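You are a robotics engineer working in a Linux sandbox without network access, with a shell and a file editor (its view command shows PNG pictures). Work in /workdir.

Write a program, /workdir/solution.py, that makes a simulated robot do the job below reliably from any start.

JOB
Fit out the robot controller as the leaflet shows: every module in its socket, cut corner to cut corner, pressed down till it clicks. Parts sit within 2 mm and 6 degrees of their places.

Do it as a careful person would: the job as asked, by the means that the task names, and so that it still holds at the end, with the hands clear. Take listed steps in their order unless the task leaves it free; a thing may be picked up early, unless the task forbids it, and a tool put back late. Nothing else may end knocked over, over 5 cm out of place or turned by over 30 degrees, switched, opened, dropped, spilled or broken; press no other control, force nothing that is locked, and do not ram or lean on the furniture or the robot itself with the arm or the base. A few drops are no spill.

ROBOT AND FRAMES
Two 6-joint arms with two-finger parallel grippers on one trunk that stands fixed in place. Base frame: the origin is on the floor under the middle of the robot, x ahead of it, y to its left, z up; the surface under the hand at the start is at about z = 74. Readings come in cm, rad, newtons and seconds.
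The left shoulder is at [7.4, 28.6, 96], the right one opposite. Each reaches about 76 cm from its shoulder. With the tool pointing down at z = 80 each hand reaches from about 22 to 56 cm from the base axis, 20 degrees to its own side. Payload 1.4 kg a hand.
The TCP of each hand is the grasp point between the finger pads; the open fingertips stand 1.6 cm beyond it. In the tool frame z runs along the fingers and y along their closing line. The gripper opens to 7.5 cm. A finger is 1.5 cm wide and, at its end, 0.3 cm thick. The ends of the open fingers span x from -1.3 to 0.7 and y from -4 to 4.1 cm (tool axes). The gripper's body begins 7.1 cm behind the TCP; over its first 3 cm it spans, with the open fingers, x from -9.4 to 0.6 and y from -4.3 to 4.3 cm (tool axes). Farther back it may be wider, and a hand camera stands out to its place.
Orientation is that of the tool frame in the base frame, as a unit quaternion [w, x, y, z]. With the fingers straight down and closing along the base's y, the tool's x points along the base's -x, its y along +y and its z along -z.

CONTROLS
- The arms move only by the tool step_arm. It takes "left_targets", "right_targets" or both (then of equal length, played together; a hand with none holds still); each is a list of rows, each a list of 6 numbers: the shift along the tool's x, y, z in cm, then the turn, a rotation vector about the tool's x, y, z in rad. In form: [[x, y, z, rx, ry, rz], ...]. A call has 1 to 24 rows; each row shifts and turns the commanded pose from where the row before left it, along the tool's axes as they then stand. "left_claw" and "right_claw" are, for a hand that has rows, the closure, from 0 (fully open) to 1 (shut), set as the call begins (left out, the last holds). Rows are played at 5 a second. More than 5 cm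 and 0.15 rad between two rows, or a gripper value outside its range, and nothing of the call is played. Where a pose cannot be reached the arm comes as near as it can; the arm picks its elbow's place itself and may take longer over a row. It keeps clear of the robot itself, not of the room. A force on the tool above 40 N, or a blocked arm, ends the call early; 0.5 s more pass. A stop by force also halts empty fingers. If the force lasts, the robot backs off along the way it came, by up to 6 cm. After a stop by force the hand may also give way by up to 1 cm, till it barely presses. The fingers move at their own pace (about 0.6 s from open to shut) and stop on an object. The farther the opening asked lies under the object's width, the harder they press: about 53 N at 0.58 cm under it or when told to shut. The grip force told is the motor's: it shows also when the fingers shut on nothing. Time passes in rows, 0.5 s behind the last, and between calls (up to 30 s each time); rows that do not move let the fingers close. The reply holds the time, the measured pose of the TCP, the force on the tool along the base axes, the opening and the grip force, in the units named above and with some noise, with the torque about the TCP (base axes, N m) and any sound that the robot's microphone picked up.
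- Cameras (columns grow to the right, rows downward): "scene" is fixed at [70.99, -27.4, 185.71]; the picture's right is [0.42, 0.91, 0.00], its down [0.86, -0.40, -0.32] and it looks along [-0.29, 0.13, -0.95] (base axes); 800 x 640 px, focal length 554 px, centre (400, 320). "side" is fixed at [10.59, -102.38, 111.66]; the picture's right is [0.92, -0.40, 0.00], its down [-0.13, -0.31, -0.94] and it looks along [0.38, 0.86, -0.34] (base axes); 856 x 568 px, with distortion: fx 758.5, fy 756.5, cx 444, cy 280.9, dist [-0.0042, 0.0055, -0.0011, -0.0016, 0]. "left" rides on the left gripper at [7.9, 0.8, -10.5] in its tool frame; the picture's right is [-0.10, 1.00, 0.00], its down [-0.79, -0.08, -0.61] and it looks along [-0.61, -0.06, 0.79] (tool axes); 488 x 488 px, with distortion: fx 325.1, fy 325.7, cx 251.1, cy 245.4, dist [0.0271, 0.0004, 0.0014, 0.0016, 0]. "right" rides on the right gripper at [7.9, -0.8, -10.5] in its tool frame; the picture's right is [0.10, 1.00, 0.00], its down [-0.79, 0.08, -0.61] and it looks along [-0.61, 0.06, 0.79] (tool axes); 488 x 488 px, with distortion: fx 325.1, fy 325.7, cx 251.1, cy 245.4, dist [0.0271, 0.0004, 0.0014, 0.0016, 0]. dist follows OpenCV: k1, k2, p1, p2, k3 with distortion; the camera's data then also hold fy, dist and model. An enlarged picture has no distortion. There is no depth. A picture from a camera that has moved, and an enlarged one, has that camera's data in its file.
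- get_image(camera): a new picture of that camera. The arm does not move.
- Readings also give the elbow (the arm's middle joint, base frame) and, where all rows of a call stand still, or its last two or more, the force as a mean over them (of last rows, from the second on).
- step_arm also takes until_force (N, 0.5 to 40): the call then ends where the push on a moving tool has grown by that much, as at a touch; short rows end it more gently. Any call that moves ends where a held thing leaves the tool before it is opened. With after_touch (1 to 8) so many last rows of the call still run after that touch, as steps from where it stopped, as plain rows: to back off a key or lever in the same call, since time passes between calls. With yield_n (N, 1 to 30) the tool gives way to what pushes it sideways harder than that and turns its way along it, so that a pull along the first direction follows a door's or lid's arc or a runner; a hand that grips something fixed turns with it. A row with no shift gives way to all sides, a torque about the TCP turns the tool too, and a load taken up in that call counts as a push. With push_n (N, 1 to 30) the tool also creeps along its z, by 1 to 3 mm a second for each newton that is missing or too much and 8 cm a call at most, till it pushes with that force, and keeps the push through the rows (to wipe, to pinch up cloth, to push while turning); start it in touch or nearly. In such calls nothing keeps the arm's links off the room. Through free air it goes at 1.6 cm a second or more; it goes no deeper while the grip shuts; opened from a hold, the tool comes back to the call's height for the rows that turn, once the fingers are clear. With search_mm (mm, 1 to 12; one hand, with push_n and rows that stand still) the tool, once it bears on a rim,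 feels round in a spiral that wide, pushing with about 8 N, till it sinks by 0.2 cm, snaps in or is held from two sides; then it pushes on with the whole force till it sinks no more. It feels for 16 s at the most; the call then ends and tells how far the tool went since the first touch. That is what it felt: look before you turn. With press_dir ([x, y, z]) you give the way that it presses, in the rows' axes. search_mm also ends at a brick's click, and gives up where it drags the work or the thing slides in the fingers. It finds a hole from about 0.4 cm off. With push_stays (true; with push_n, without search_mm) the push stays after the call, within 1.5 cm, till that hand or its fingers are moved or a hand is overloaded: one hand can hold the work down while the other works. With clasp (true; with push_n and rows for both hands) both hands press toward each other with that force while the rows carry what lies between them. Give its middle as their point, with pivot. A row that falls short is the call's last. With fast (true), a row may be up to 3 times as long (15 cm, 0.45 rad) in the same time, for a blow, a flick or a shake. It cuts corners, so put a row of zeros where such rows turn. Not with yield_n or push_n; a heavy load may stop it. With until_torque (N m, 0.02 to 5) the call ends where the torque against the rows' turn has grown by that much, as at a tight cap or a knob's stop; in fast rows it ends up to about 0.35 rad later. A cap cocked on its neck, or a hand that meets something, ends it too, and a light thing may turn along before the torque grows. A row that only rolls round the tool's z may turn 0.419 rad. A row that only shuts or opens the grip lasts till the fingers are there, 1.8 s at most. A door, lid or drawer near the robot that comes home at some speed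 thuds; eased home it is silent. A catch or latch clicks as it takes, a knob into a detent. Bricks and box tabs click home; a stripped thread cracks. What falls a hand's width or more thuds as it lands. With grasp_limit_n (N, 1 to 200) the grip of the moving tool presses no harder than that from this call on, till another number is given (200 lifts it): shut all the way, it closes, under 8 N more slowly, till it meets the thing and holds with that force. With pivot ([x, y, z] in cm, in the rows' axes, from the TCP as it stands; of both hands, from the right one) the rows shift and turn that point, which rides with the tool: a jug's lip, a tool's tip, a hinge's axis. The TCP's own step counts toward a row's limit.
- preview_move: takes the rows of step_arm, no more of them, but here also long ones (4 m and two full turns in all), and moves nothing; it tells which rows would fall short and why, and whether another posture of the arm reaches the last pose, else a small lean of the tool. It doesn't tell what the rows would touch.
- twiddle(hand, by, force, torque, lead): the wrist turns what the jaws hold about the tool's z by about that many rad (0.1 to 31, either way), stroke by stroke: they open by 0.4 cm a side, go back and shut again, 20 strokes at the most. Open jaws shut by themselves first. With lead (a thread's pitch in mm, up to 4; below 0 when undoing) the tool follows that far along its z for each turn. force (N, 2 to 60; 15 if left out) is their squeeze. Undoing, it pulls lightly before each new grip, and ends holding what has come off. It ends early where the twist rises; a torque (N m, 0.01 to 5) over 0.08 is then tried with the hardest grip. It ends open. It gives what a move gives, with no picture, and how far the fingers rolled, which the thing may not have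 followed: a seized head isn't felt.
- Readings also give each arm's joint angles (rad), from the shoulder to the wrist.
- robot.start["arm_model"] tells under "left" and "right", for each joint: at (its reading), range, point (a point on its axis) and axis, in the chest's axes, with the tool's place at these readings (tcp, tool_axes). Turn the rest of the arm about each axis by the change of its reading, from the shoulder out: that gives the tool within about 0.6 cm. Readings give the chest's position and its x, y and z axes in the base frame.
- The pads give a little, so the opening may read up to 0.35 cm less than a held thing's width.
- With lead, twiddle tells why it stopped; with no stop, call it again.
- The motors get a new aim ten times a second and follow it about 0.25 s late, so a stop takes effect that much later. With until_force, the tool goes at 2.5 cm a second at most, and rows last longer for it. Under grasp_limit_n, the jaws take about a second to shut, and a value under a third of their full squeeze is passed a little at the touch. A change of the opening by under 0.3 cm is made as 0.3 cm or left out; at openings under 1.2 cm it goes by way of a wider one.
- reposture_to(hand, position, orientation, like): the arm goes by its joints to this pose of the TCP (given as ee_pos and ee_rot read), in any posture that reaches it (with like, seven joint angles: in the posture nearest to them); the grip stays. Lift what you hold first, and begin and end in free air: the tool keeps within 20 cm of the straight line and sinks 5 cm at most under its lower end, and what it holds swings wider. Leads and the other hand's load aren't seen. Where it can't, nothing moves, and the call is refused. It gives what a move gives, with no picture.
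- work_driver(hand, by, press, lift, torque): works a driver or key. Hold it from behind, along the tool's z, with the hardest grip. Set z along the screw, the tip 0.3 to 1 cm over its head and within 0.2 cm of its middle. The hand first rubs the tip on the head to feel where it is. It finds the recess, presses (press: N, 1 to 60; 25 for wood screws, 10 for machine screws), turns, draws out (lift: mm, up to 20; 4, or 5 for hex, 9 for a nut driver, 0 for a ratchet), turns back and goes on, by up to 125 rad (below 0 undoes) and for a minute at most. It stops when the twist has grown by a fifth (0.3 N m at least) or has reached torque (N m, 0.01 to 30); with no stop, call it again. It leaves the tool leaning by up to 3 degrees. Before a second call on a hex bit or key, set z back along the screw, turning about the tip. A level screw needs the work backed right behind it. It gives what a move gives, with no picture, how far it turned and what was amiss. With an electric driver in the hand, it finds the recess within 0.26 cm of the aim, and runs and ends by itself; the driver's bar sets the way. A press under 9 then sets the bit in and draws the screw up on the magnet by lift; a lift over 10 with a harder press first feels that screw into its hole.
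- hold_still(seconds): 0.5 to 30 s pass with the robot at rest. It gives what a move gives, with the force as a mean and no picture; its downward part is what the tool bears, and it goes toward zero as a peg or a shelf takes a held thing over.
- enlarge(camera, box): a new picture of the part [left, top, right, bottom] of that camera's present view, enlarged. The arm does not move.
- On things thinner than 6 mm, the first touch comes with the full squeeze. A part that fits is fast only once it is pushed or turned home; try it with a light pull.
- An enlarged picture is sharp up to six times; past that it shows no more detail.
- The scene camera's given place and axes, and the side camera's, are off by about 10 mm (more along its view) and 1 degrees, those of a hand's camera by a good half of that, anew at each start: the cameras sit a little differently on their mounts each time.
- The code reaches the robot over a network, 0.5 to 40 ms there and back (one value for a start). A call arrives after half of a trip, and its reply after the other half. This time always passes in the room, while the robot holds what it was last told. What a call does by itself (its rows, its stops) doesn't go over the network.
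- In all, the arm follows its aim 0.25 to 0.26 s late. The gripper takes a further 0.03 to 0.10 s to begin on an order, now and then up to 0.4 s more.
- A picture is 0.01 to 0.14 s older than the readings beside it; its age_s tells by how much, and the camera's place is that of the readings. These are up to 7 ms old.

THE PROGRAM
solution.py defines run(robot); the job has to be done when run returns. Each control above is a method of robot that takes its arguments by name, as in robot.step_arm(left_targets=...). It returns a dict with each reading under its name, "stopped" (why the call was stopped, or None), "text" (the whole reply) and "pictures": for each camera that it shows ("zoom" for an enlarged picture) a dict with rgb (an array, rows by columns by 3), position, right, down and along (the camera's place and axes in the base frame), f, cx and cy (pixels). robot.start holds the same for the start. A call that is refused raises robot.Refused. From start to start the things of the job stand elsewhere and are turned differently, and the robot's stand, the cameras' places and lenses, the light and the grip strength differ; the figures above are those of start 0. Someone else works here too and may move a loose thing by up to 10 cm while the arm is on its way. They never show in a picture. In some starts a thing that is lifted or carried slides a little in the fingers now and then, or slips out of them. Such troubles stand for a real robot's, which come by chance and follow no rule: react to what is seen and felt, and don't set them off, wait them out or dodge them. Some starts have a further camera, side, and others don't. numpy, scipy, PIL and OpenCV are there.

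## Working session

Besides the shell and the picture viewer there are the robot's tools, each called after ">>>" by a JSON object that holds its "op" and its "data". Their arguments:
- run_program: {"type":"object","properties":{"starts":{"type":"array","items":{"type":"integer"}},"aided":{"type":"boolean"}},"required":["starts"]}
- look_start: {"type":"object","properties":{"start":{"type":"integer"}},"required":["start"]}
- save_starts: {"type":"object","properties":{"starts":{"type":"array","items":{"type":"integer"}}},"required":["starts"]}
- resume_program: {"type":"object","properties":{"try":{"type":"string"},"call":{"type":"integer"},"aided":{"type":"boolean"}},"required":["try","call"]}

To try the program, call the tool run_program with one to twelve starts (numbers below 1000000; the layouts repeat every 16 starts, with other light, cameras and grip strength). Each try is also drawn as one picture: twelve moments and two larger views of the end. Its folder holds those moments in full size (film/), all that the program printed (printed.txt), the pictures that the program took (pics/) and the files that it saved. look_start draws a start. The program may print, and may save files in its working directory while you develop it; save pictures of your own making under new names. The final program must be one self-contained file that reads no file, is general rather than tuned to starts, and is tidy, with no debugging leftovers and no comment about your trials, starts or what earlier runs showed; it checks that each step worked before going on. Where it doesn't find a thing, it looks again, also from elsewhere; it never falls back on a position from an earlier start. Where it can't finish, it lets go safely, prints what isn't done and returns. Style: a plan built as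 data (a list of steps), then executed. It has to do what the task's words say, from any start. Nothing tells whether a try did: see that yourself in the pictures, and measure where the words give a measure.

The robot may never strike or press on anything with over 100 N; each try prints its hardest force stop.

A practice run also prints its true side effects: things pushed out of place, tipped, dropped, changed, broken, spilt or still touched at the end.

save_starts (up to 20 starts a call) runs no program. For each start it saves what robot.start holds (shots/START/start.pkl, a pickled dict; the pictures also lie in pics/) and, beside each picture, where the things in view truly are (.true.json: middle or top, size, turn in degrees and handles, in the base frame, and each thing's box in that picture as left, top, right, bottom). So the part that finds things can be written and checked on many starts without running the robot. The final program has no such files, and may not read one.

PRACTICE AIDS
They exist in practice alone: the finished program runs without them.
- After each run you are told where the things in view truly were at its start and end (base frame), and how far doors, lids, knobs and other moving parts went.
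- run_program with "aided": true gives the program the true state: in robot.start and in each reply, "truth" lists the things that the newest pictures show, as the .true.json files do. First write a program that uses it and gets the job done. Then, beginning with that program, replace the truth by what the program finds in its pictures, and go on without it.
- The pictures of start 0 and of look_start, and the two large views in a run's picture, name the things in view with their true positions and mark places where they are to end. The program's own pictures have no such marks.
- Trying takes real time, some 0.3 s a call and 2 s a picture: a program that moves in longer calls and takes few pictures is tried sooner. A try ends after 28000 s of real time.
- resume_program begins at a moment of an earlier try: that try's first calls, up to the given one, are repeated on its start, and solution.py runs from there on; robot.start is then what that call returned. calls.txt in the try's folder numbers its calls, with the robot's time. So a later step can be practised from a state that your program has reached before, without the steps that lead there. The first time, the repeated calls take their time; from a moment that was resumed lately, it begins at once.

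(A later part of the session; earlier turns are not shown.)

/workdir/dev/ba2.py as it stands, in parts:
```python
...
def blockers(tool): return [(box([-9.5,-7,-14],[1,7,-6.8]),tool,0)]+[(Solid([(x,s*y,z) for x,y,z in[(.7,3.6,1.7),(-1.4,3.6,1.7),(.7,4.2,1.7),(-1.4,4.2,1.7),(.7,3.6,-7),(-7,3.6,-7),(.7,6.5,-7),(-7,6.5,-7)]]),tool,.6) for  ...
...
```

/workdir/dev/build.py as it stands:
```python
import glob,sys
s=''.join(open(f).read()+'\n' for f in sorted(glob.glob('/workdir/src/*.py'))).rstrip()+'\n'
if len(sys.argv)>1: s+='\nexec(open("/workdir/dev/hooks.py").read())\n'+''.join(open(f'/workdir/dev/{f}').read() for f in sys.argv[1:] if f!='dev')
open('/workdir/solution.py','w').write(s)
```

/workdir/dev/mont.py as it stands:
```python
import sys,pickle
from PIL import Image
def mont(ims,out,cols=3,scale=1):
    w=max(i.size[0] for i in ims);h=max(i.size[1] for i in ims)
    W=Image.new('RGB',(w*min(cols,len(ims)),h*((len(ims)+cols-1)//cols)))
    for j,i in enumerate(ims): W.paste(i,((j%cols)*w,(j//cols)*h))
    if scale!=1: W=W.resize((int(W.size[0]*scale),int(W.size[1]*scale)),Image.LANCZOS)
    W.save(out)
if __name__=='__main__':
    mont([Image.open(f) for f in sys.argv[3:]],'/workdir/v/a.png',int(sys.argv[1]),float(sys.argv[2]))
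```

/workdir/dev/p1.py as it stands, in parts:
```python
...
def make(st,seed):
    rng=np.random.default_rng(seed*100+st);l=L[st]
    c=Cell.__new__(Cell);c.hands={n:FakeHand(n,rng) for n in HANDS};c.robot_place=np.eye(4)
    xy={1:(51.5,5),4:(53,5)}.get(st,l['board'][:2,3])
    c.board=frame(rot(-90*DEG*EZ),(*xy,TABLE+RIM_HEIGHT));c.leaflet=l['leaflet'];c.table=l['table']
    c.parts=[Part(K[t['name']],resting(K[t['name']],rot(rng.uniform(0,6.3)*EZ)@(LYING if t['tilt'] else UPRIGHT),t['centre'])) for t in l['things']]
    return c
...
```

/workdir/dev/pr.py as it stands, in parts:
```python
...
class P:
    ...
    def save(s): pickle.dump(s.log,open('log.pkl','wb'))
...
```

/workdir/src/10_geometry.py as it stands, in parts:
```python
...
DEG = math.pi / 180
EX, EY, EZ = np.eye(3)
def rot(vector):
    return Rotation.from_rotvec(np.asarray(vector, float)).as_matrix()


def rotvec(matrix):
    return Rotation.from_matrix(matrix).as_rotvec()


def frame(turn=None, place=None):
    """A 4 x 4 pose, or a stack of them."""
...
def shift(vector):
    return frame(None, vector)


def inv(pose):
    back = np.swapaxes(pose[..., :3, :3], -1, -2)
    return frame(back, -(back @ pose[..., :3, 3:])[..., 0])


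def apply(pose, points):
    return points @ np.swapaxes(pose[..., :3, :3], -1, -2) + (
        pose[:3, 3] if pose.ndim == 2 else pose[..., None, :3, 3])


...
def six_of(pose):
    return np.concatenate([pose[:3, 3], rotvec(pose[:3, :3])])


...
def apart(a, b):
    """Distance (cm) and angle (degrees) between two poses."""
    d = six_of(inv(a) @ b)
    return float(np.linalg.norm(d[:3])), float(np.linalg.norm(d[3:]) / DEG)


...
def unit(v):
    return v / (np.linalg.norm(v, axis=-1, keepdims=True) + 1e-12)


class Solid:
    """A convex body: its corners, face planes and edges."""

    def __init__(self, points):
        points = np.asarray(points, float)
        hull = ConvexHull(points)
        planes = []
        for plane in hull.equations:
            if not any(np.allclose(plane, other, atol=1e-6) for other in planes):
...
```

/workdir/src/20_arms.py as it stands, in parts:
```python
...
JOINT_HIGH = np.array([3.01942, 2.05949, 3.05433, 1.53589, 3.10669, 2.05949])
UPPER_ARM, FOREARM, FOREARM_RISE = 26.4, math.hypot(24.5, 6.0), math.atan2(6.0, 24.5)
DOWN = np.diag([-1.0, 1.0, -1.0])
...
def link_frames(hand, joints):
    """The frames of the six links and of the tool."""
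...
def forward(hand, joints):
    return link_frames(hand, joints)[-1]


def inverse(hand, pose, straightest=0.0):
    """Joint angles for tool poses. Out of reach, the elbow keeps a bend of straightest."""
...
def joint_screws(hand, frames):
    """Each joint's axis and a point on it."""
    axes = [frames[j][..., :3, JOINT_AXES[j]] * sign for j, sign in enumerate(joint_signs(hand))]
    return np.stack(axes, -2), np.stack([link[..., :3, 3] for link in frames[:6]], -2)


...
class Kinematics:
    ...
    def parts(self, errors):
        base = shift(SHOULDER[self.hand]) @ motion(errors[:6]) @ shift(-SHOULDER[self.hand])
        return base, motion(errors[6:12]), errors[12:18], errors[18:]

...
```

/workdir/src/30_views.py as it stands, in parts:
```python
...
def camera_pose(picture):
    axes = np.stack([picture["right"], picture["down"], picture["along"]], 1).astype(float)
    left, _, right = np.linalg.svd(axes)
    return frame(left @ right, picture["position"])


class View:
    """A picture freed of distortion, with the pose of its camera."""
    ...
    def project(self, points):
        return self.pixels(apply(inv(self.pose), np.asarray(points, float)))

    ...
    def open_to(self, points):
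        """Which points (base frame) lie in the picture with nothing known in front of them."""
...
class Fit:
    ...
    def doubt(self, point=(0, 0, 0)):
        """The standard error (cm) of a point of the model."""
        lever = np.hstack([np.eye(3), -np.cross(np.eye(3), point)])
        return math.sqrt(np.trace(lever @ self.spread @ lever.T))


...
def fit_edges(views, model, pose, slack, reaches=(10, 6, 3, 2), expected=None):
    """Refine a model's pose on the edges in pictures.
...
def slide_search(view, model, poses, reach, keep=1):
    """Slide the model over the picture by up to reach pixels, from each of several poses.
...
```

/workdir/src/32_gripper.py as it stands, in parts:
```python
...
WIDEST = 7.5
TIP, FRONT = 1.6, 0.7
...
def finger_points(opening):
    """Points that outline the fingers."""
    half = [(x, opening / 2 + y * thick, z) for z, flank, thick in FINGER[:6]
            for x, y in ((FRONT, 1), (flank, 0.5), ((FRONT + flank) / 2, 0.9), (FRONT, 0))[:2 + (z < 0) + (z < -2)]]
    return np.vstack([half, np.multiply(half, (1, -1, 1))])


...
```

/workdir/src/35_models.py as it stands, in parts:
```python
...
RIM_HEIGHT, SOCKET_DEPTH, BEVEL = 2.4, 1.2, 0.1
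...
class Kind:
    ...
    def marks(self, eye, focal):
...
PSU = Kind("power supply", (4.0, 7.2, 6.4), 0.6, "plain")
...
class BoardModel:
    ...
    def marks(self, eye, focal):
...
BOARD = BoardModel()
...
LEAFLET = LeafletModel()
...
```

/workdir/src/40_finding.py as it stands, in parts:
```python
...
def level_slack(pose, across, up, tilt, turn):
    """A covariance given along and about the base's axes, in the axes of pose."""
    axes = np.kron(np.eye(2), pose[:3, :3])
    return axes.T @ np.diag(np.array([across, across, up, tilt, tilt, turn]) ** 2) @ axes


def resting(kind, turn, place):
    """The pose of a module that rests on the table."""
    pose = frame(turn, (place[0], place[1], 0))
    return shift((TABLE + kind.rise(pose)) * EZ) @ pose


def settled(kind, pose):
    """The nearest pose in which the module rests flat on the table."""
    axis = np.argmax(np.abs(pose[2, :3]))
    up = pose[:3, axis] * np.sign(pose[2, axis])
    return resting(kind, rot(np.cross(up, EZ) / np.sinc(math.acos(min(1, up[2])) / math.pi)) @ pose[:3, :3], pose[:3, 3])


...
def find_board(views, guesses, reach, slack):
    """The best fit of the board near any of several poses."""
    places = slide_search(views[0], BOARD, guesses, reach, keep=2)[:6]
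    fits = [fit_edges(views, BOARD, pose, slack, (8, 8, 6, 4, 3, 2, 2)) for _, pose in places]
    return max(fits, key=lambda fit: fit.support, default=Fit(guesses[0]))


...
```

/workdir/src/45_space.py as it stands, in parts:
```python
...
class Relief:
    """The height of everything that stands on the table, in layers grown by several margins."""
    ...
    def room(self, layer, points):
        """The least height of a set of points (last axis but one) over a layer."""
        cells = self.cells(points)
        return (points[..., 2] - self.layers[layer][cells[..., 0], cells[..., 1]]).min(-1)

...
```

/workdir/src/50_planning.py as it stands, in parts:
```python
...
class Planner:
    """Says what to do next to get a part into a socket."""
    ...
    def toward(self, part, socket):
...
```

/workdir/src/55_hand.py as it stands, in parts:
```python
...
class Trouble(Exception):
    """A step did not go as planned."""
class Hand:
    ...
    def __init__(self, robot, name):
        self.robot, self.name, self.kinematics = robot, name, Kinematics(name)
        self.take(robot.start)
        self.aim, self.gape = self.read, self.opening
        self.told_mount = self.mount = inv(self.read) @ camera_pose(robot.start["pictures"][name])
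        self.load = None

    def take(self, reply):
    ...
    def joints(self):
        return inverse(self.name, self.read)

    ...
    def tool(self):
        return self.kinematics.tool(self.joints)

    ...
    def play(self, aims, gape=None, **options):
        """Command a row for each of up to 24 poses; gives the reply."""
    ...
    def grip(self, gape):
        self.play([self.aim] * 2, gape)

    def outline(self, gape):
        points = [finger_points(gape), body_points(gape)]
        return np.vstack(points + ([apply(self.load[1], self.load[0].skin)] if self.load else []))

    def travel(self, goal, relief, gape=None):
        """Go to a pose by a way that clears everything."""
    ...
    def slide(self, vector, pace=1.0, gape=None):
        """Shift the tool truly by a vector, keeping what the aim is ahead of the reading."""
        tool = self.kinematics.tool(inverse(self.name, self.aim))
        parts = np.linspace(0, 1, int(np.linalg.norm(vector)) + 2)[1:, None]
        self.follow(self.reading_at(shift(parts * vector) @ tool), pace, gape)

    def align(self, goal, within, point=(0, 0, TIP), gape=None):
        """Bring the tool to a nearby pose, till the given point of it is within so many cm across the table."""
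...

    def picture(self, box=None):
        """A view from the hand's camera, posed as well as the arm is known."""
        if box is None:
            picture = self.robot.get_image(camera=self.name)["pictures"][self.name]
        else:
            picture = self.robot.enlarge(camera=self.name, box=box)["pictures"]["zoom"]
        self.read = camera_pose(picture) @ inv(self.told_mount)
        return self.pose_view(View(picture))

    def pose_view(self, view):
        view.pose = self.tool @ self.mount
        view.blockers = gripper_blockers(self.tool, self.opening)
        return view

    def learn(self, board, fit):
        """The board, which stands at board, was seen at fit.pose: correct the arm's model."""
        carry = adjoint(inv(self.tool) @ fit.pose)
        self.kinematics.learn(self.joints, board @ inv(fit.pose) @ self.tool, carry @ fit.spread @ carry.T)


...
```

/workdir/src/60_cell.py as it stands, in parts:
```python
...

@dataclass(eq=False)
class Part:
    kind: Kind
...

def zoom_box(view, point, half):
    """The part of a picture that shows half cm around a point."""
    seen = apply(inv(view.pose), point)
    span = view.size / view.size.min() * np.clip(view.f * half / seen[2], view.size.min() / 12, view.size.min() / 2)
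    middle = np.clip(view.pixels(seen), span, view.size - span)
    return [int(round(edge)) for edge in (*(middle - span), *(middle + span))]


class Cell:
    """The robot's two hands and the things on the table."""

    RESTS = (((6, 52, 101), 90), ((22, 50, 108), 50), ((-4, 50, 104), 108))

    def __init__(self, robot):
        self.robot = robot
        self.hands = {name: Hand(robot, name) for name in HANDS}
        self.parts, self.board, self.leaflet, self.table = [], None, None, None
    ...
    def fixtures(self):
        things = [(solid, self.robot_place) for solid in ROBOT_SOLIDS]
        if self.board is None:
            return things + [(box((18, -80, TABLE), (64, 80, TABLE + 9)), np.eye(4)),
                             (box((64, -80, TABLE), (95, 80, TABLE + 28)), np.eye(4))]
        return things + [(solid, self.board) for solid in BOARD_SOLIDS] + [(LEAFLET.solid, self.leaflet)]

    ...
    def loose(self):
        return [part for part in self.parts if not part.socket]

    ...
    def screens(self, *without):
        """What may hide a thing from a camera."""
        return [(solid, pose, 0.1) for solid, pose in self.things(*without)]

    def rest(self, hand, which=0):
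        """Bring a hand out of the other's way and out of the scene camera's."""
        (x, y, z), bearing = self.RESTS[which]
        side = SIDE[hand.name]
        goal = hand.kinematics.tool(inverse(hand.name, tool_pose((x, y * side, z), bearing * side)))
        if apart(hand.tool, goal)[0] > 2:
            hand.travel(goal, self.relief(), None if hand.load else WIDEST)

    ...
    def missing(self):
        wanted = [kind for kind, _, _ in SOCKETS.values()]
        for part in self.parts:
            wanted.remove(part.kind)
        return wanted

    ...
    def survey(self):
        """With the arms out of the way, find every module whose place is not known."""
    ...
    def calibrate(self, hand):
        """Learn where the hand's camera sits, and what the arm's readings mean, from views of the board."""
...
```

```bash
cd /workdir; python - <<'EOF'
import re
s=open('src/55_hand.py').read()
s=s.replace('''        self.told_mount = self.mount = inv(self.read) @ camera_pose(robot.start["pictures"][name])
        self.load = None
''','''        self.lens = View(robot.start["pictures"][name])
        self.told_mount = self.mount = inv(self.read) @ self.lens.pose
        self.load = None
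''')
s=s.replace('''    def pose_view(self, view):''','''    def close_up(self, point, half):
        return self.picture(zoom_box(self.pose_view(self.lens), point, half))

    def pose_view(self, view):''')
s=s.replace('''    def picture(self, box=None):''','''    def lag(self):
        """How far the tool stays above its aim."""
        return self.read[2, 3] - self.aim[2, 3]

    def lower(self, least, most, step=0.35):
        """Go down by least cm, then on by steps till the tool bears on something. Gives how far it went."""
        top = self.read[2, 3]
        self.slide(-least * EZ, 0.7)
        free = min(self.lag(), 0.6)
        for _ in range(math.ceil((most - least) / step) + 1):
            if self.lag() - free > 0.3:
                break
            self.slide(-step * EZ)
        went = top - self.read[2, 3]
        self.slide(max(0.0, self.lag() - free - 0.1) * EZ)
        return went

    def straining(self, point, force):
        """The aim's lead (rad in each joint) with which a point of the tool pushes with a force."""
        axes, origins = joint_screws(self.name, link_frames(self.name, self.joints))
        lever = apply(self.read, point) - origins
        return np.sum(np.cross(lever / 100, force) * axes, 1) / JOINT_STIFFNESS

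    def picture(self, box=None):''')
open('src/55_hand.py','w').write(s)
s=open('src/20_arms.py').read()
s=s.replace('''UPPER_ARM, FOREARM,''','''JOINT_STIFFNESS = np.array([80.0, 80, 80, 10, 10, 10])
UPPER_ARM, FOREARM,''',1)
open('src/20_arms.py','w').write(s)
s=open('src/60_cell.py').read()
i=s.index('def zoom_box');j=s.index('class Cell')
zb=s[i:j];s=s[:i]+s[j:]
open('src/60_cell.py','w').write(s)
s=open('src/30_views.py').read()
s=s.replace('@dataclass\nclass Marks:',zb+'@dataclass\nclass Marks:')
open('src/30_views.py','w').write(s)
EOF
cat > src/70_job.py <<'EOF'

# ---------------------------------------------------------------- handling one module


class Moved(Trouble):
    """A part is not where the plan took it to be."""


def width_in(kind, held):
    return np.round(np.abs(held[1, :3])) @ kind.size


def squared(held):
    """The pose in the tool's axes that a module takes when the fingers shut on it."""
    axis = np.argmax(np.abs(held[1, :3]))
    across = held[:3, axis] * np.sign(held[1, axis])
    return frame(turn_onto(across, EY) @ held[:3, :3], held[:3, 3] * (1, 0, 1))


def slack_in(axes, pose, slack):
    """A covariance given along and about some axes through the origin of pose, in the axes of pose."""
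    turn = np.kron(np.eye(2), pose[:3, :3].T @ axes[:3, :3])
    return turn @ np.diag(np.array(slack) ** 2) @ turn.T


def find_near(view, kind, pose, reach):
    """The best fit of a module that rests about as given."""
    pixels = view.f / np.linalg.norm(pose[:3, 3] - view.pose[:3, 3])
    sight = unit(pose[:3, 3] - view.pose[:3, 3])
    guesses = [frame(rot(yaw * DEG * EZ) @ pose[:3, :3], pose[:3, 3] + depth * reach * sight)
               for yaw in np.arange(-3, 4) * 3 * reach for depth in (-1, -0.5, 0, 0.5, 1)]
    fits = [fit_edges([view], kind, guess, level_slack(guess, 2, 0.4, 0.01, 0.2), (12, 8, 6, 4, 3, 2),
                      frame(guess[:3, :3], (*guess[:2, 3], pose[2, 3])))
            for _, guess in slide_search(view, kind, guesses, reach * pixels)[:5]]
    return max(fits, key=lambda fit: fit.support, default=Fit(pose))


def find_held(view, tool, kind, held, reach):
    """The best fit of a module between the fingers."""
    sight = unit((held[:3, 3] - apply(inv(tool), view.pose[:3, 3])) * (1, 0, 1))
    pixels = view.f / np.linalg.norm((tool @ held)[:3, 3] - view.pose[:3, 3])
    guesses = [tool @ frame(rot(angle * DEG * EY), depth * reach * sight) @ held
               for angle in np.arange(-4, 5) * 4 * reach for depth in (-1, -0.5, 0, 0.5, 1)]
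    fits = []
    for _, guess in slide_search(view, kind, guesses, reach * pixels)[:5]:
        guess = tool @ squared(inv(tool) @ guess)
        fits.append(fit_edges([view], kind, guess, slack_in(tool, guess, (1, 0.06, 1, 0.012, 0.2, 0.012)),
                              (12, 8, 6, 4, 3, 2)))
    return max(fits, key=lambda fit: fit.support, default=Fit(tool @ held))


class Handler:
    """Picks, places, drags and seats modules."""

    def __init__(self, cell):
        self.cell = cell

    def height_over(self, hand, tool, gape, top, relief):
        """How far the tool has to rise from this pose to be clear of a height and of the things around."""
        points = apply(tool, hand.outline(gape))
        return max(top - points[:, 2].min(), -relief.room(Relief.FINE, points))

    def look(self, hand, part, expected, reach):
        """The part's pose as the hand's camera sees it."""
        view = hand.close_up(expected[:3, 3], part.kind.body.radius + reach + 0.6)
        view.blockers += self.cell.screens(part)
        fit = find_near(view, part.kind, expected, reach)
        if fit.support < 0.45 or fit.count < 20:
            raise Moved(f"the {part.kind.name} is not where it was")
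        part.pose = settled(part.kind, fit.pose)
        return fit.pose

    def approach(self, hand, part, grasp, gape):
        """Hover over a part, ready for a grasp; gives the part's pose as seen from there."""
        for other in self.cell.hands.values():
            if other is not hand:
                self.cell.rest(other)
        planned, relief = part.pose, self.cell.relief()
        rise = self.height_over(hand, planned @ grasp, gape, top_of(part.kind, planned), relief)
        hand.travel(shift((rise + 1.6) * EZ) @ planned @ grasp, relief, gape)
        hand.play([hand.aim])
        return self.look(hand, part, planned, 1.2)

    def pick(self, hand, part, grasp):
        kind, width = part.kind, width_in(part.kind, inv(grasp))
        gape = min(width + TABLE_GAP, WIDEST)
        seen = self.approach(hand, part, grasp, gape)
        within = np.clip((gape - width) / 5, 0.05, 0.12)
        for attempt in range(4):
            rise = top_of(kind, seen) - apply(seen @ grasp, finger_points(gape))[:, 2].min()
            hand.align(shift((rise + 0.6) * EZ) @ seen @ grasp, 0.15)
            seen = self.look(hand, part, seen, 0.4)
            hand.align(shift((rise + 0.25) * EZ) @ seen @ grasp, within)
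            depth = hand.tool[2, 3] - (seen @ grasp)[2, 3]
            hand.slide(-min(depth, 1.2) * EZ, 0.4)
            if depth - (hand.tool[2, 3] - (seen @ grasp)[2, 3]) > min(depth, 1.2) - 0.45:
                break
            hand.slide(1.8 * EZ)
        else:
            raise Trouble(f"the fingers do not get around the {kind.name}")
        hand.slide((seen @ grasp)[:3, 3] - hand.tool[:3, 3], 0.7)
        held = squared(inv(hand.tool) @ seen)
        hand.grip(0)
        if not -0.5 < hand.opening - width < 0.25:
            hand.grip(gape)
            hand.slide((rise + 1.5) * EZ)
            raise Moved(f"the fingers miss the {kind.name}")
        hand.load = (kind, held)
        self.cell.parts.remove(part)
        hand.slide(2.0 * EZ)
        self.check_load(hand, 0.6)

    def check_load(self, hand, reach, view=None):
        """See how the module sits in the fingers."""
        kind, held = hand.load
        if view is None:
            view = hand.close_up((hand.tool @ held)[:3, 3], kind.body.radius + reach + 0.3)
        fit = find_held(view, hand.tool, kind, held, reach)
        if fit.support > 0.4:
            hand.load = (kind, inv(hand.tool) @ fit.pose)

    def carry(self, hand, pose, over):
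        """Bring the load to so many cm over a pose."""
        hand.travel(shift(over * EZ) @ pose @ inv(hand.load[1]), self.cell.relief())
        hand.play([hand.aim])
        self.check_load(hand, 1.0)

    def let_go(self, hand, part, gap):
        kind, held = hand.load
        gape = min(width_in(kind, held) + gap, WIDEST)
        hand.load = None
        self.cell.parts.append(part)
        hand.grip(gape)
        rise = top_of(kind, hand.tool @ held) - apply(hand.tool, finger_points(gape))[:, 2].min()
        hand.slide((rise + 1.2) * EZ, 0.6)

    def place(self, hand, part, pose):
        self.carry(hand, pose, 2.5)
        hand.align(shift(1.8 * EZ) @ pose @ inv(hand.load[1]), 0.3)
        hand.lower(0.9, 3.0)
        part.pose = settled(part.kind, hand.tool @ hand.load[1])
        self.let_go(hand, part, TABLE_GAP)
        self.look(hand, part, part.pose, 0.8)

    def sight_board(self, hand):
        """Correct the arm's model on the board as it is seen from here; gives the board's seen pose."""
        view = hand.picture()
        if hand.load:
            view.blockers.append((hand.load[0].body, hand.tool @ hand.load[1], 0.15))
        view.blockers += self.cell.screens()[len(self.cell.fixtures()):]
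        fit = find_board([view], [self.cell.board], 14, (0.5, 0.5, 0.5, 0.02, 0.02, 0.02))
        if fit.support > 0.45:
            hand.learn(self.cell.board, fit)
            return inv(hand.tool) @ view.pose @ inv(view.pose) @ fit.pose
        return None

    def insert(self, hand, part, socket):
        kind, seat = part.kind, self.cell.seat(socket)
        self.carry(hand, seat, SOCKET_DEPTH + 1.6)
        for over in (0.9, 0.45):
            hand.align(shift((SOCKET_DEPTH + over) * EZ) @ seat @ inv(hand.load[1]), 0.08,
                       apply(hand.load[1], -kind.size[2] / 2 * EZ))
            self.sight_board(hand)
            self.check_load(hand, 0.4)
        hand.align(shift((SOCKET_DEPTH + 0.25) * EZ) @ seat @ inv(hand.load[1]), 0.05,
                   apply(hand.load[1], -kind.size[2] / 2 * EZ))
EOF
python - <<'EOF'
s=open('/workdir/src/10_geometry.py').read()
s=s.replace('''class Solid:''','''def turn_onto(a, b):
    """The least turn that takes one direction into another."""
    axis = np.cross(a, b)
    return rot(unit(axis) * math.atan2(np.linalg.norm(axis), a @ b))


class Solid:''')
open('/workdir/src/10_geometry.py','w').write(s)
s=open('/workdir/src/40_finding.py').read()
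s=s.replace('''    return resting(kind, rot(np.cross(up, EZ) / np.sinc(math.acos(min(1, up[2])) / math.pi)) @ pose[:3, :3], pose[:3, 3])
''','''    return resting(kind, turn_onto(up, EZ) @ pose[:3, :3], pose[:3, 3])


def top_of(kind, pose):
    return apply(pose, kind.body.corners)[:, 2].max()
''')
open('/workdir/src/40_finding.py','w').write(s)
EOF
cat > dev/hooks.py <<'EOF'
import pickle,time,sys,os,traceback,functools,io
from PIL import Image
np.set_printoptions(precision=2,suppress=True,linewidth=200)
LOG=open('log.txt','w');STATE={'clock':0,'n':0}
def log(*a): print(f"[{STATE['n']} {STATE['clock']:.0f}]",*a,file=LOG,flush=True)
class Tap:
    def __init__(s,r): s.r=r;s.start=r.start;s.Refused=r.Refused;s.f=open('rec.pkl','wb')
    def __getattr__(s,name):
        def call(**kw):
            r=getattr(s.r,name)(**kw);STATE['n']+=1;STATE['clock']=r.get('clock',STATE['clock']);STATE['last']=r
            e={k:v for k,v in r.items() if k!='pictures'}
            e['pictures']={c:{k:v for k,v in p.items() if k!='rgb'} for c,p in r.get('pictures',{}).items()}
            pickle.dump((name,kw,e),s.f);s.f.flush()
            if r.get('stopped'): log('STOPPED',r['stopped'])
            for line in r['text'].split('\n'):
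                if not line.startswith(('left','right','clock','chest','taken')) and 'times; it has an f' not in line: log('TEXT',line[:300])
            return r
        return call
def draw(view,items,name,scale=1):
    im=cv2.resize(view.rgb,None,fx=scale,fy=scale,interpolation=cv2.INTER_CUBIC).copy()
    for (model,pose),col in zip(items,itertools.cycle([(255,0,255),(0,255,255),(255,128,0)])):
        m=model.marks(apply(inv(pose),view.pose[:3,3]),view.f);m=m[view.open_to(apply(pose,m.points))]
        for u,v in view.project(apply(pose,m.points)): cv2.circle(im,(int(((u+.5)*scale-.5)*8),int(((v+.5)*scale-.5)*8)),9,col,-1,cv2.LINE_AA,3)
    os.makedirs('dbg',exist_ok=True);Image.fromarray(im).save(f"dbg/{STATE['n']:04d}_{name}.jpg",quality=88)
G=globals()
def after(owner,name):
    def deco(f):
        if (name not in owner) if isinstance(owner,dict) else not hasattr(owner,name): return
        old=owner[name] if isinstance(owner,dict) else getattr(owner,name)
        @functools.wraps(old)
        def new(*a,**k):
            t=time.process_time();r=old(*a,**k);STATE['dt']=time.process_time()-t;f(r,*a,**k);return r
        if isinstance(owner,dict): owner[name]=new
        else: setattr(owner,name,new)
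    return deco
def before(owner,name):
    def deco(f):
        if not hasattr(owner,name): return
        old=getattr(owner,name)
        @functools.wraps(old)
        def new(*a,**k):
            f(*a,**k);return old(*a,**k)
        setattr(owner,name,new)
    return deco
exec(open('/workdir/dev/state.py').read())
def keep(name,*a):
    os.makedirs('cases',exist_ok=True);dump_state(a,f"cases/{STATE['n']:04d}_{name}.pkl")
def checkpoint(obj):
    os.makedirs('state',exist_ok=True);dump_state(obj,f"state/{STATE['n']}.pkl")
def restore(run,n,robot):
    STATE['n']=n;return load_state(f'/workdir/runs/{run}/state/{n}.pkl',robot)
@after(G,'find_board')
def _(r,views,guesses,*a):
    if len(guesses)<5: log('  board',round(r.support,2),r.count,six_of(inv(guesses[0])@r.pose)*(1,1,1,57,57,57));draw(views[0],[(BOARD,r.pose)],'board',1.5);keep('board',views,guesses,*a)
@after(G,'find_fingers')
def _(r,*a): log('  fingers',round(r.support,2),six_of(r.pose))
@after(G,'find_near')
def _(r,view,kind,pose,reach,*a):
    log('  near',kind.name,round(r.support,2),r.count,brief(r.pose),'off',r.pose[:3,3]-pose[:3,3],round(apart(pose,r.pose)[1],1),'doubt',round(r.doubt(),3),f"{STATE['dt']:.1f}s");draw(view,[(kind,r.pose)],'near');keep('near',view,kind,pose,reach,*a)
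@after(G,'find_held')
def _(r,view,tool,kind,held,reach,*a):
    h=inv(tool)@r.pose
    log('  held',kind.name,round(r.support,2),r.count,'off',h[:3,3]-held[:3,3],rotvec(h[:3,:3]@held[:3,:3].T)/DEG,'y',round(h[1,3],2),'doubt',round(r.doubt((0,0,-kind.size[2]/2)),3),f"{STATE['dt']:.1f}s");draw(view,[(kind,r.pose)],'held');keep('held',view,tool,kind,held,reach,*a)
@after(Cell,'survey')
def _(r,c,*a):
    log('survey missing',[k.name for k in c.missing()],'board',brief(c.board),'leaflet',brief(c.leaflet))
    for p in c.loose(): log('   ',p.kind.name,brief(p.pose))
    draw(c.overview,[(LEAFLET,c.leaflet)]+[(p.kind,p.pose) for p in c.parts],'survey',1.5)
@after(Cell,'calibrate')
def _(r,c,h): log('calibrated',h.name,len(h.kinematics.sightings),h.kinematics.errors[:3],h.kinematics.errors[12:18]/DEG)
@after(Hand,'align')
def _(r,h,goal,within,point=(0,0,TIP),*a,**k): log('  align',apply(h.tool,np.array(point))-apply(goal,np.array(point)),round(apart(h.tool,goal)[1],1),'lag',round(h.lag(),2))
@after(Hand,'lower')
def _(r,h,*a): log('  lower',round(r,2),'F',h.force,'lag',round(h.lag(),2))
@after(Hand,'grip')
def _(r,h,g): log('  grip',round(g,2),h.opening,'F',h.force,'lag',round(h.lag(),2))
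def gdesc(g): return 'xyz'[np.argmax(np.abs(g[:3,1]))]+'%.0f'%(math.acos(np.clip(-g[2,2],-1,1))/DEG)
def say(a):
    if a is None: log('PLAN none')
    elif isinstance(a,Drag): log('PLAN drag',a.hand.name,a.part.kind.name,brief(a.part.pose),a.vector)
    else: log('PLAN',a.hand.name,a.part.kind.name,brief(a.part.pose),gdesc(a.grasp),'->',a.socket or brief(a.place),'q',a.hand.kinematics.joints(a.part.pose@a.grasp)/DEG)
@after(Planner,'toward')
def _(r,*a): say(r)
EOF
cat > dev/state.py <<'EOF'
import pickle,io
def brief(p):
    a=np.argmax(np.abs(p[2,:3]));b=(a+1)%3
    return f"({p[0,3]:.1f},{p[1,3]:.1f},{p[2,3]:.2f}){'-+'[int(p[2,a]>0)]}{'xyz'[a]}/{math.acos(min(1,abs(p[2,a])))/DEG:.0f} yaw{math.atan2(p[1,b],p[0,b])/DEG:.0f}"
def _restore_view(d,jpg):
    v=View.__new__(View);v.__dict__.update(d);v.rgb=cv2.imdecode(jpg,1);v.image=cv2.GaussianBlur(v.rgb.astype(np.float32),(0,0),0.7);return v
def dump_state(obj,path):
    g=globals();names={id(v):k for k,v in g.items() if k.isupper() and k!='G' and type(v).__name__ in('Kind','Solid','BoardModel','LeafletModel')}
    class P(pickle.Pickler):
        def persistent_id(s,o):
            if id(o) in names: return ('g',names[id(o)])
            if type(o).__name__=='Tap': return ('robot',)
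            if isinstance(o,type) and g.get(o.__name__) is o and o.__module__ in(g.get('__name__'),'builtins'): return ('g',o.__name__)
            if o is _restore_view: return ('g','_restore_view')
            if o is _make: return ('g','_make')
        def reducer_override(s,o):
            if isinstance(o,View): return _restore_view,({k:v for k,v in o.__dict__.items() if k not in('rgb','image')},cv2.imencode('.png',o.rgb)[1])
            if not isinstance(o,type) and g.get(type(o).__name__) is type(o) and hasattr(o,'__dict__') and type(o).__module__ in(g.get('__name__'),'builtins'): return _make,(type(o),),o.__dict__
            return NotImplemented
    with open(path,'wb') as f: P(f).dump(obj)
def _make(t): return t.__new__(t)
def load_state(path,robot=None):
    g=globals()
    class U(pickle.Unpickler):
        def persistent_load(s,p): return robot if p[0]=='robot' else g[p[1]]
    return U(open(path,'rb')).load()
EOF
echo "exec(open('/workdir/dev/state.py').read())" >> dev/lib.py
cat > dev/t_first.py <<'EOF'
def run(robot):
    try:
        c=Cell(Tap(robot));c.survey()
        for h in c.hands.values(): c.calibrate(h)
        checkpoint(c);P=Planner(c);H=Handler(c)
        part=next(p for p in c.loose() if p.kind is PSU)
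        for k in range(3):
            a=P.toward(part,'PSU');H.pick(a.hand,a.part,a.grasp);checkpoint((c,a))
            if a.socket: H.insert(a.hand,a.part,a.socket);checkpoint((c,a));break
            H.place(a.hand,a.part,a.place);checkpoint(c)
    except Exception: traceback.print_exc(file=LOG);print(traceback.format_exc()[-600:])
EOF
python dev/build.py t_first.py; cd dev; python -c "
from lib import *
import p1
from p1 import *
c=make(0,0);c.hands={}
d=pickle.load(open('/workdir/shots/0/start.pkl','rb'));c.overview=View(d['pictures']['scene'])
import lib
lib.dump_state(c,'/tmp/x.pkl');e=lib.load_state('/tmp/x.pkl');print(e.parts[0].kind is c.parts[0].kind,os.path.getsize('/tmp/x.pkl'),np.abs(e.overview.image-c.overview.image).max())"
```

```text
True 792990 0.0
```

>>> {"op": "run_program", "data": {"starts": [0]}}

```text
start 0: the program ran to its end; ended at 245 s after 177 calls; force stops 0; side effects: module supply is still touched; picture: runs/008_start0/film.png
truly, at the start (base frame, cm): power supply middle [54.7, 38.9, 76.0], turned -101.0 degrees; processor module middle [48.0, -38.0, 75.0], turned 89.0 degrees; large amplifier middle [27.6, -0.2, 75.3], turned -147.0 degrees; small amplifier middle [38.4, -59.4, 75.0], turned 171.0 degrees; large amplifier middle [64.8, 26.0, 75.3], turned 79.0 degrees; small amplifier middle [58.6, -45.7, 75.0], turned -74.0 degrees; large amplifier middle [35.6, 32.6, 75.3], turned -123.0 degrees; small amplifier middle [33.8, -37.5, 75.0], turned -20.0 degrees; safety relay middle [32.6, 22.2, 75.1], turned -120.0 degrees; fuse carrier middle [58.6, 15.1, 74.7], turned -135.0 degrees; safety relay middle [48.9, 19.1, 75.1], turned -41.0 degrees; fuse carrier middle [44.1, 38.7, 74.7], turned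 48.0 degrees; backup battery middle [37.4, -10.8, 75.2], turned -156.0 degrees; green terminal block middle [36.7, -21.3, 74.9], turned 88.0 degrees; red terminal block middle [30.1, -48.5, 74.9], turned 143.0 degrees; grey terminal block middle [45.3, -50.6, 74.9], turned -131.0 degrees
truly, at the end (base frame, cm): power supply middle [54.0, 5.0, 79.8], turned -90.0 degrees; processor module middle [48.0, -38.0, 75.0], turned 89.0 degrees; large amplifier middle [27.6, -0.2, 75.3], turned -147.0 degrees; small amplifier middle [38.4, -59.4, 75.0], turned 171.0 degrees; large amplifier middle [64.8, 26.0, 75.3], turned 79.0 degrees; small amplifier middle [58.6, -45.7, 75.0], turned -74.0 degrees; large amplifier middle [35.6, 32.6, 75.3], turned -123.0 degrees; small amplifier middle [33.8, -37.5, 75.0], turned -20.0 degrees; safety relay middle [32.6, 22.2, 75.1], turned -120.0 degrees; fuse carrier middle [58.6, 15.1, 74.7], turned -135.0 degrees; safety relay middle [48.9, 19.1, 75.1], turned -41.0 degrees; fuse carrier middle [44.1, 38.7, 74.7], turned 48.0 degrees; backup battery middle [37.4, -10.8, 75.2], turned -156.0 degrees; green terminal block middle [36.7, -21.3, 74.9], turned 88.0 degrees; red terminal block middle [30.1, -48.5, 74.9], turned 143.0 degrees; grey terminal block middle [45.3, -50.6, 74.9], turned -131.0 degrees
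```

```bash
cd /workdir/runs/008_start0; cat log.txt; ls dbg state; tail -3 calls.txt; python ../../dev/mont.py 4 0.5 $(ls dbg/*near* dbg/*held* dbg/*board*|sort)
```

```text
[27 8] survey missing [] board (50.0,-10.9,76.40)+z/0 yaw-90 leaflet (64.5,-10.0,74.00)+z/0 yaw-2
[27 8]     processor module (47.8,-38.9,75.00)+x/0 yaw105
[27 8]     large amplifier (64.4,25.2,75.30)+x/0 yaw96
[27 8]     power supply (54.3,38.1,76.00)+x/0 yaw-70
[27 8]     large amplifier (27.2,-1.2,75.30)+x/0 yaw-130
[27 8]     large amplifier (35.2,31.6,75.30)+x/0 yaw-106
[27 8]     grey terminal block (45.1,-51.5,74.90)+x/0 yaw-100
[27 8]     small amplifier (58.3,-46.5,75.00)+x/0 yaw-59
[27 8]     small amplifier (38.2,-60.3,75.00)+x/0 yaw-174
[27 8]     small amplifier (33.5,-38.5,75.00)+x/0 yaw-6
[27 8]     safety relay (48.5,18.2,75.10)+x/0 yaw-30
[27 8]     safety relay (32.2,21.2,75.10)+x/0 yaw-109
[27 8]     fuse carrier (58.2,14.3,74.70)+x/0 yaw-125
[27 8]     fuse carrier (43.6,37.8,74.70)+x/0 yaw59
[27 8]     backup battery (37.1,-11.7,75.20)+x/0 yaw-150
[27 8]     green terminal block (36.4,-22.2,74.90)+x/0 yaw102
[27 8]     red terminal block (29.9,-49.4,74.90)+x/0 yaw165
[69 84]   fingers 0.89 [-0.75  0.1   0.02 -0.    0.01 -0.  ]
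[70 98] calibrated left 10 [ 0.24 -1.33 -0.46] [ 0.58 -1.02  0.42  1.91  2.43 -3.85]
[114 161]   fingers 0.85 [-0.34  0.22 -0.89  0.    0.    0.  ]
[116 177] calibrated right 10 [ 0.49 -1.12 -0.55] [ 0.38 -0.37  0.04  2.21  1.04  2.73]
[116 177] PLAN left power supply (54.3,38.1,76.00)+x/0 yaw-70 z90 -> (53.0,39.0,77.60)-y/0 yaw-90 q [-27.73  67.7   61.99  53.4   52.68  86.38]
[119 183]   near power supply 0.73 153 (54.3,38.1,76.07)+x/0 yaw-70 off [0.04 0.06 0.07] 0.3 doubt 0.035 0.3s
[121 185]   align [ 0.06  0.12 -0.01] 0.3 lag 0.34
[122 185]   near power supply 0.68 153 (54.4,38.2,76.19)+x/0 yaw-70 off [0.11 0.06 0.12] 0.1 doubt 0.029 0.3s
[123 186]   align [-0.11 -0.03 -0.03] 0.4 lag 0.29
[126 190]   grip 0 6.38 F [ 2.2  1.  -0.4] lag 0.22
[128 191]   held power supply 0.69 110 off [-0.24 -0.01  0.01] [ 0.09 -4.23  0.34] y -0.01 doubt 0.039 0.1s
[134 200]   held power supply 0.9 108 off [ 0.06  0.02 -0.01] [-0.09  4.11  0.01] y 0.01 doubt 0.038 0.2s
[135 202]   align [ 0.12 -0.07  0.53] 0.4 lag -0.07
[142 207]   lower 2.13 F [-1.9 -1.3 -1.1] lag 0.11
[143 208]   grip 7.5 7.48 F [ 0.  -0.9  0.3] lag 0.35
[145 211]   near power supply 0.92 146 (53.4,39.0,77.80)-y/0 yaw-91 off [ 0.02 -0.01  0.2 ] 1.1 doubt 0.027 0.3s
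[145 211] PLAN left power supply (53.4,39.0,77.60)-y/0 yaw-91 x45 -> PSU q [  7.25  67.34  65.69  52.43 131.77 -75.91]
[151 221]   near power supply 0.81 154 (53.2,39.2,77.82)-y/1 yaw-90 off [-0.21  0.25  0.22] 1.3 doubt 0.064 0.3s
[153 223]   align [-0.07  0.02 -0.02] 0.4 lag -0.08
[154 223]   near power supply 0.91 154 (53.2,39.3,77.80)-y/1 yaw-90 off [-0.02  0.01 -0.02] 0.3 doubt 0.038 0.2s
[155 224]   align [-0.02 -0.05  0.11] 0.3 lag -0.03
[158 229]   grip 0 3.98 F [ 1.5 -1.   1.5] lag 0.03
[160 230]   held power supply 0.85 125 off [-0.24  0.   -0.07] [ 0.25 -0.09  0.23] y 0.0 doubt 0.036 0.2s
[166 239]   held power supply 0.83 125 off [ 0.01 -0.   -0.  ] [-0.11 -0.07 -0.01] y 0.0 doubt 0.035 0.2s
[170 242]   align [ 0.    0.06 -0.  ] 0.2 lag -0.23
[171 242]   board 0.86 200 [-0.11  0.24 -0.03  0.07  0.08  0.21]
[172 242]   held power supply 0.83 125 off [-0.01 -0.01  0.01] [0.12 0.01 0.07] y -0.01 doubt 0.034 0.2s
[173 243]   align [-0.07 -0.04  0.03] 0.4 lag -0.38
[174 243]   board 0.85 201 [-0.02  0.2  -0.04  0.03  0.06  0.18]
[175 243]   held power supply 0.86 125 off [-0.  0. -0.] [-0.06 -0.01 -0.06] y -0.0 doubt 0.032 0.2s
[177 245]   align [0.02 0.03 0.05] 0.2 lag -0.11
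dbg:
0027_survey.jpg
0119_near.jpg
0122_near.jpg
0128_held.jpg
0134_held.jpg
0145_near.jpg
0151_near.jpg
0154_near.jpg
0160_held.jpg
0166_held.jpg
0171_board.jpg
0172_held.jpg
0174_board.jpg
0175_held.jpg

state:
116.pkl
128.pkl
145.pkl
160.pkl
177.pkl
175 243.6 s enlarge
176 244.5 s step_arm
177 245.2 s step_arm
```

View /workdir/v/a.png

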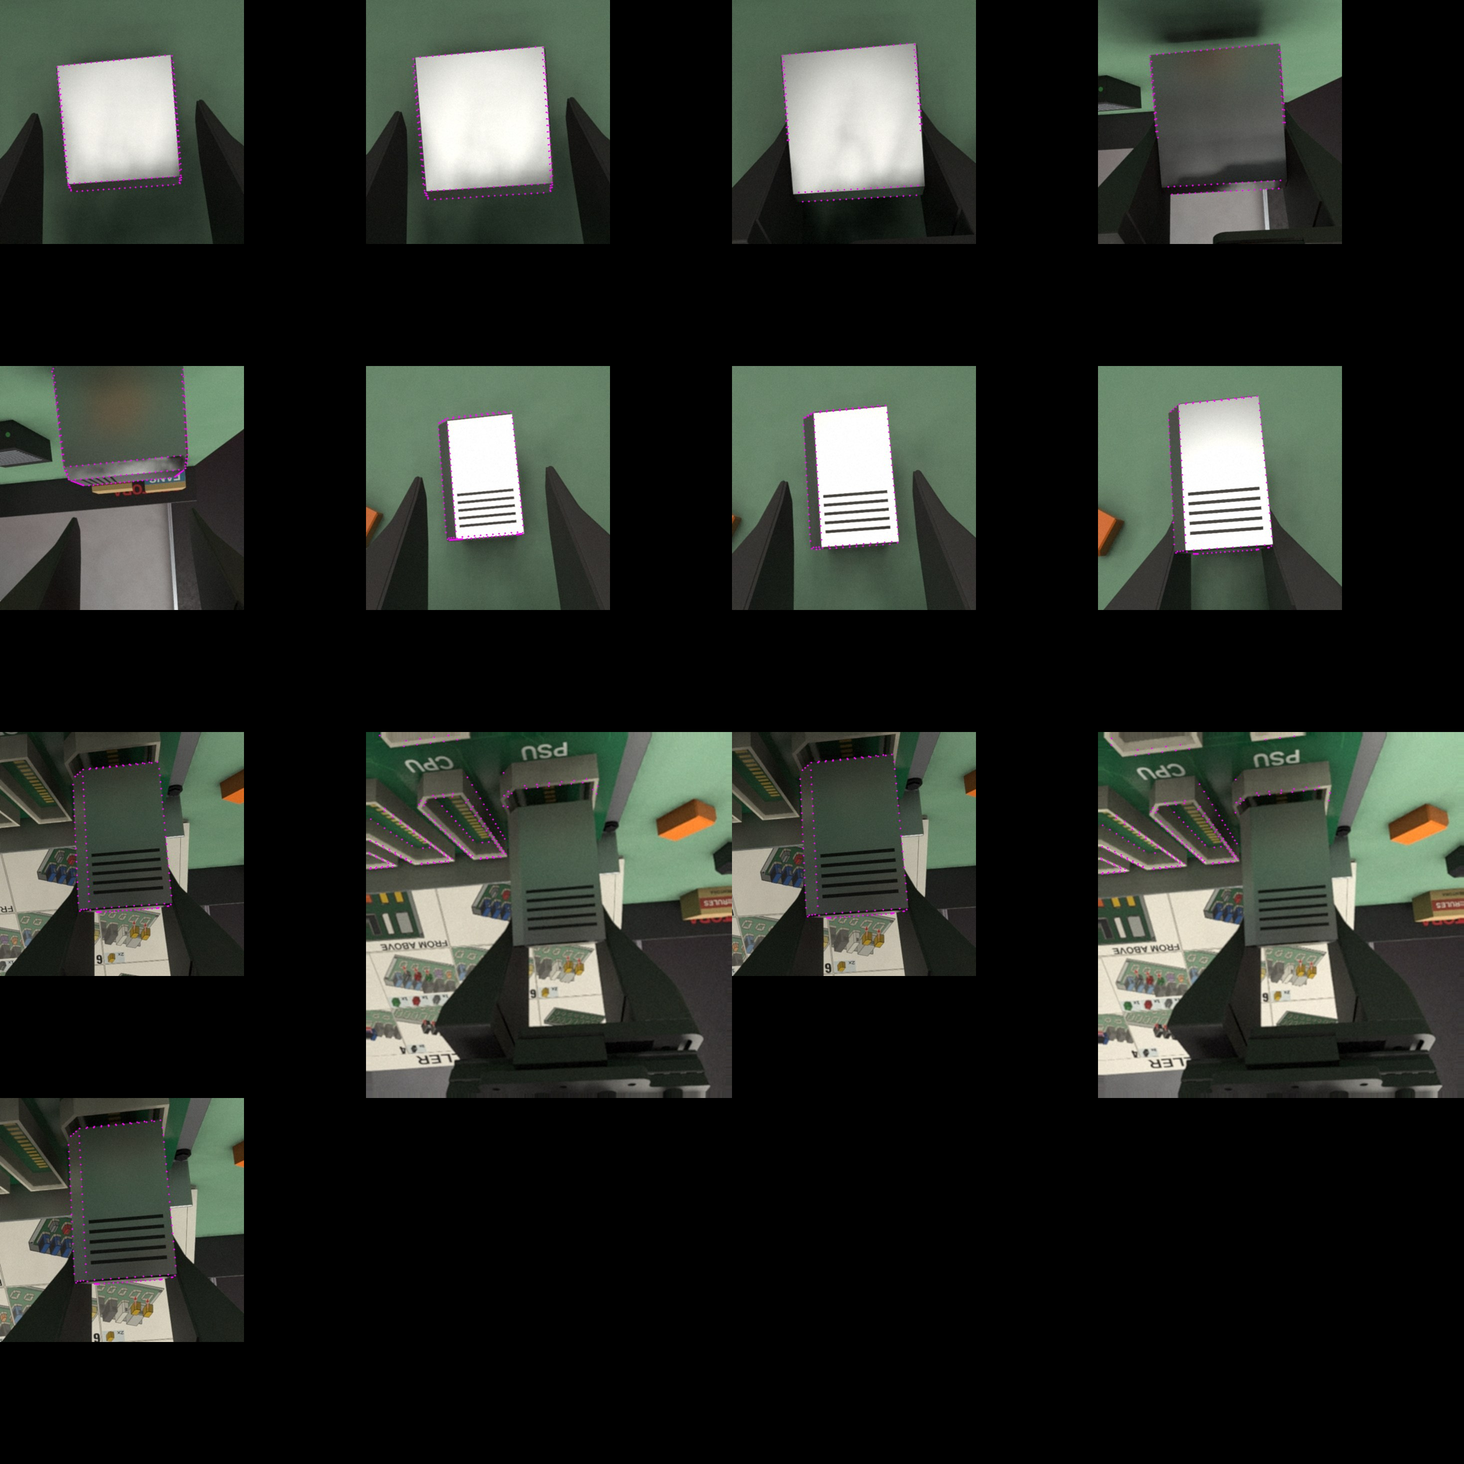

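```bash
cd /workdir/runs/008_start0; python ../../dev/mont.py 2 1.4 dbg/0122_near.jpg dbg/0128_held.jpg dbg/0154_near.jpg dbg/0172_held.jpg
```

```text
(no output)
```

View /workdir/v/a.png

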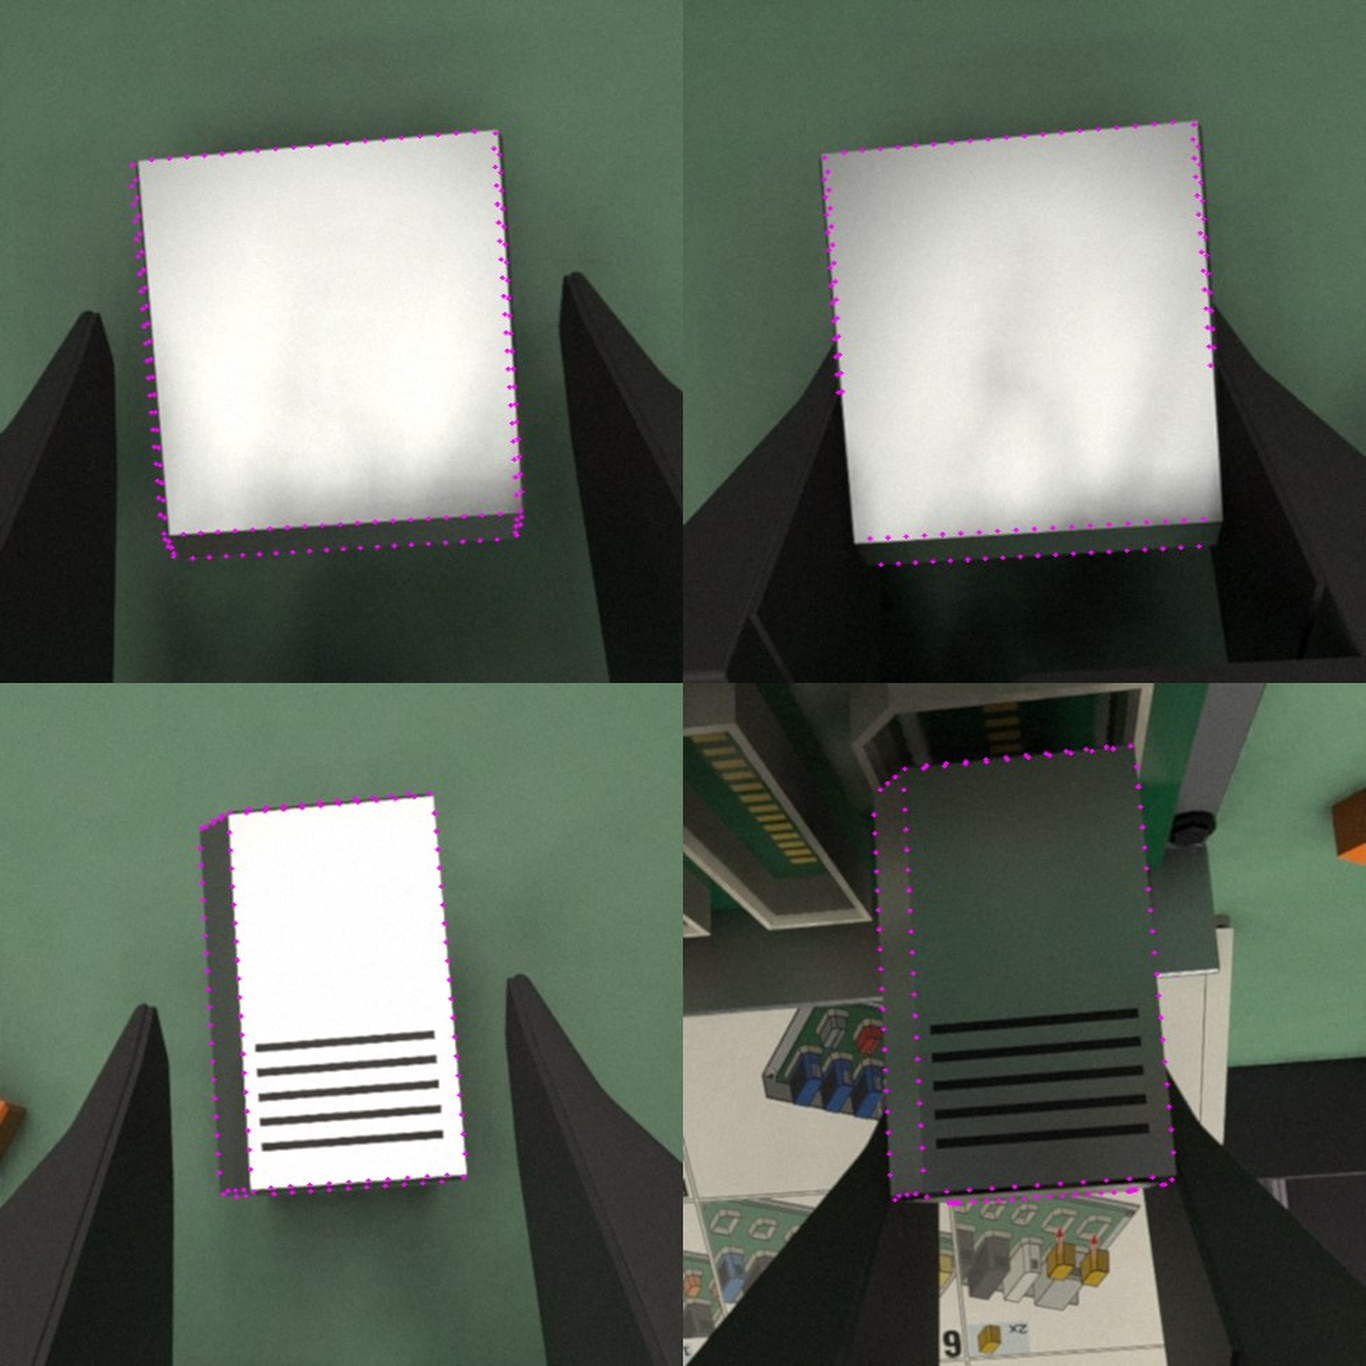

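```bash
cd /workdir; cat > dev/t_press.py <<'EOF'
def run(robot):
    try:
        c,a=restore('008_start0',177,Tap(robot));h=a.hand;kind=a.part.kind;seat=c.seat('PSU')
        def rep(t): 
            p=inv(seat)@h.tool@h.load[1];log(t,'foot',apply(p,-kind.size[2]/2*EZ)+kind.size[2]/2*EZ,'rot',rotvec(p[:3,:3])/DEG,'F',h.force,'lag',round(h.lag(),2))
        rep('start')
        for k in range(4): h.slide(-0.4*EZ);rep('down')
        q=inverse(h.name,h.aim);pt=apply(h.load[1],np.zeros(3))
        for f in range(4,44,4):
            r=h.play([forward(h.name,q+h.straining(pt,-f*EZ))]*2);rep(f)
            if r['stopped'] or 'click' in r['text']: break
        for g in (0.5,0): h.play([forward(h.name,q+h.straining(pt,-f*g*EZ))]*2);rep('relax')
        H=Handler(c);H.check_load(h,.6);rep('seen');a.part.pose=seat;a.part.socket='PSU';H.let_go(h,a.part,SOCKET_GAP);h.play([h.aim])
        v=h.close_up(seat[:3,3],6);v.blockers+=c.screens(a.part)[:-15];find_near(v,kind,seat,.6);checkpoint(c)
    except Exception: traceback.print_exc(file=LOG);print(traceback.format_exc()[-600:])
EOF
python dev/build.py t_press.py
```

```text
(no output)
```

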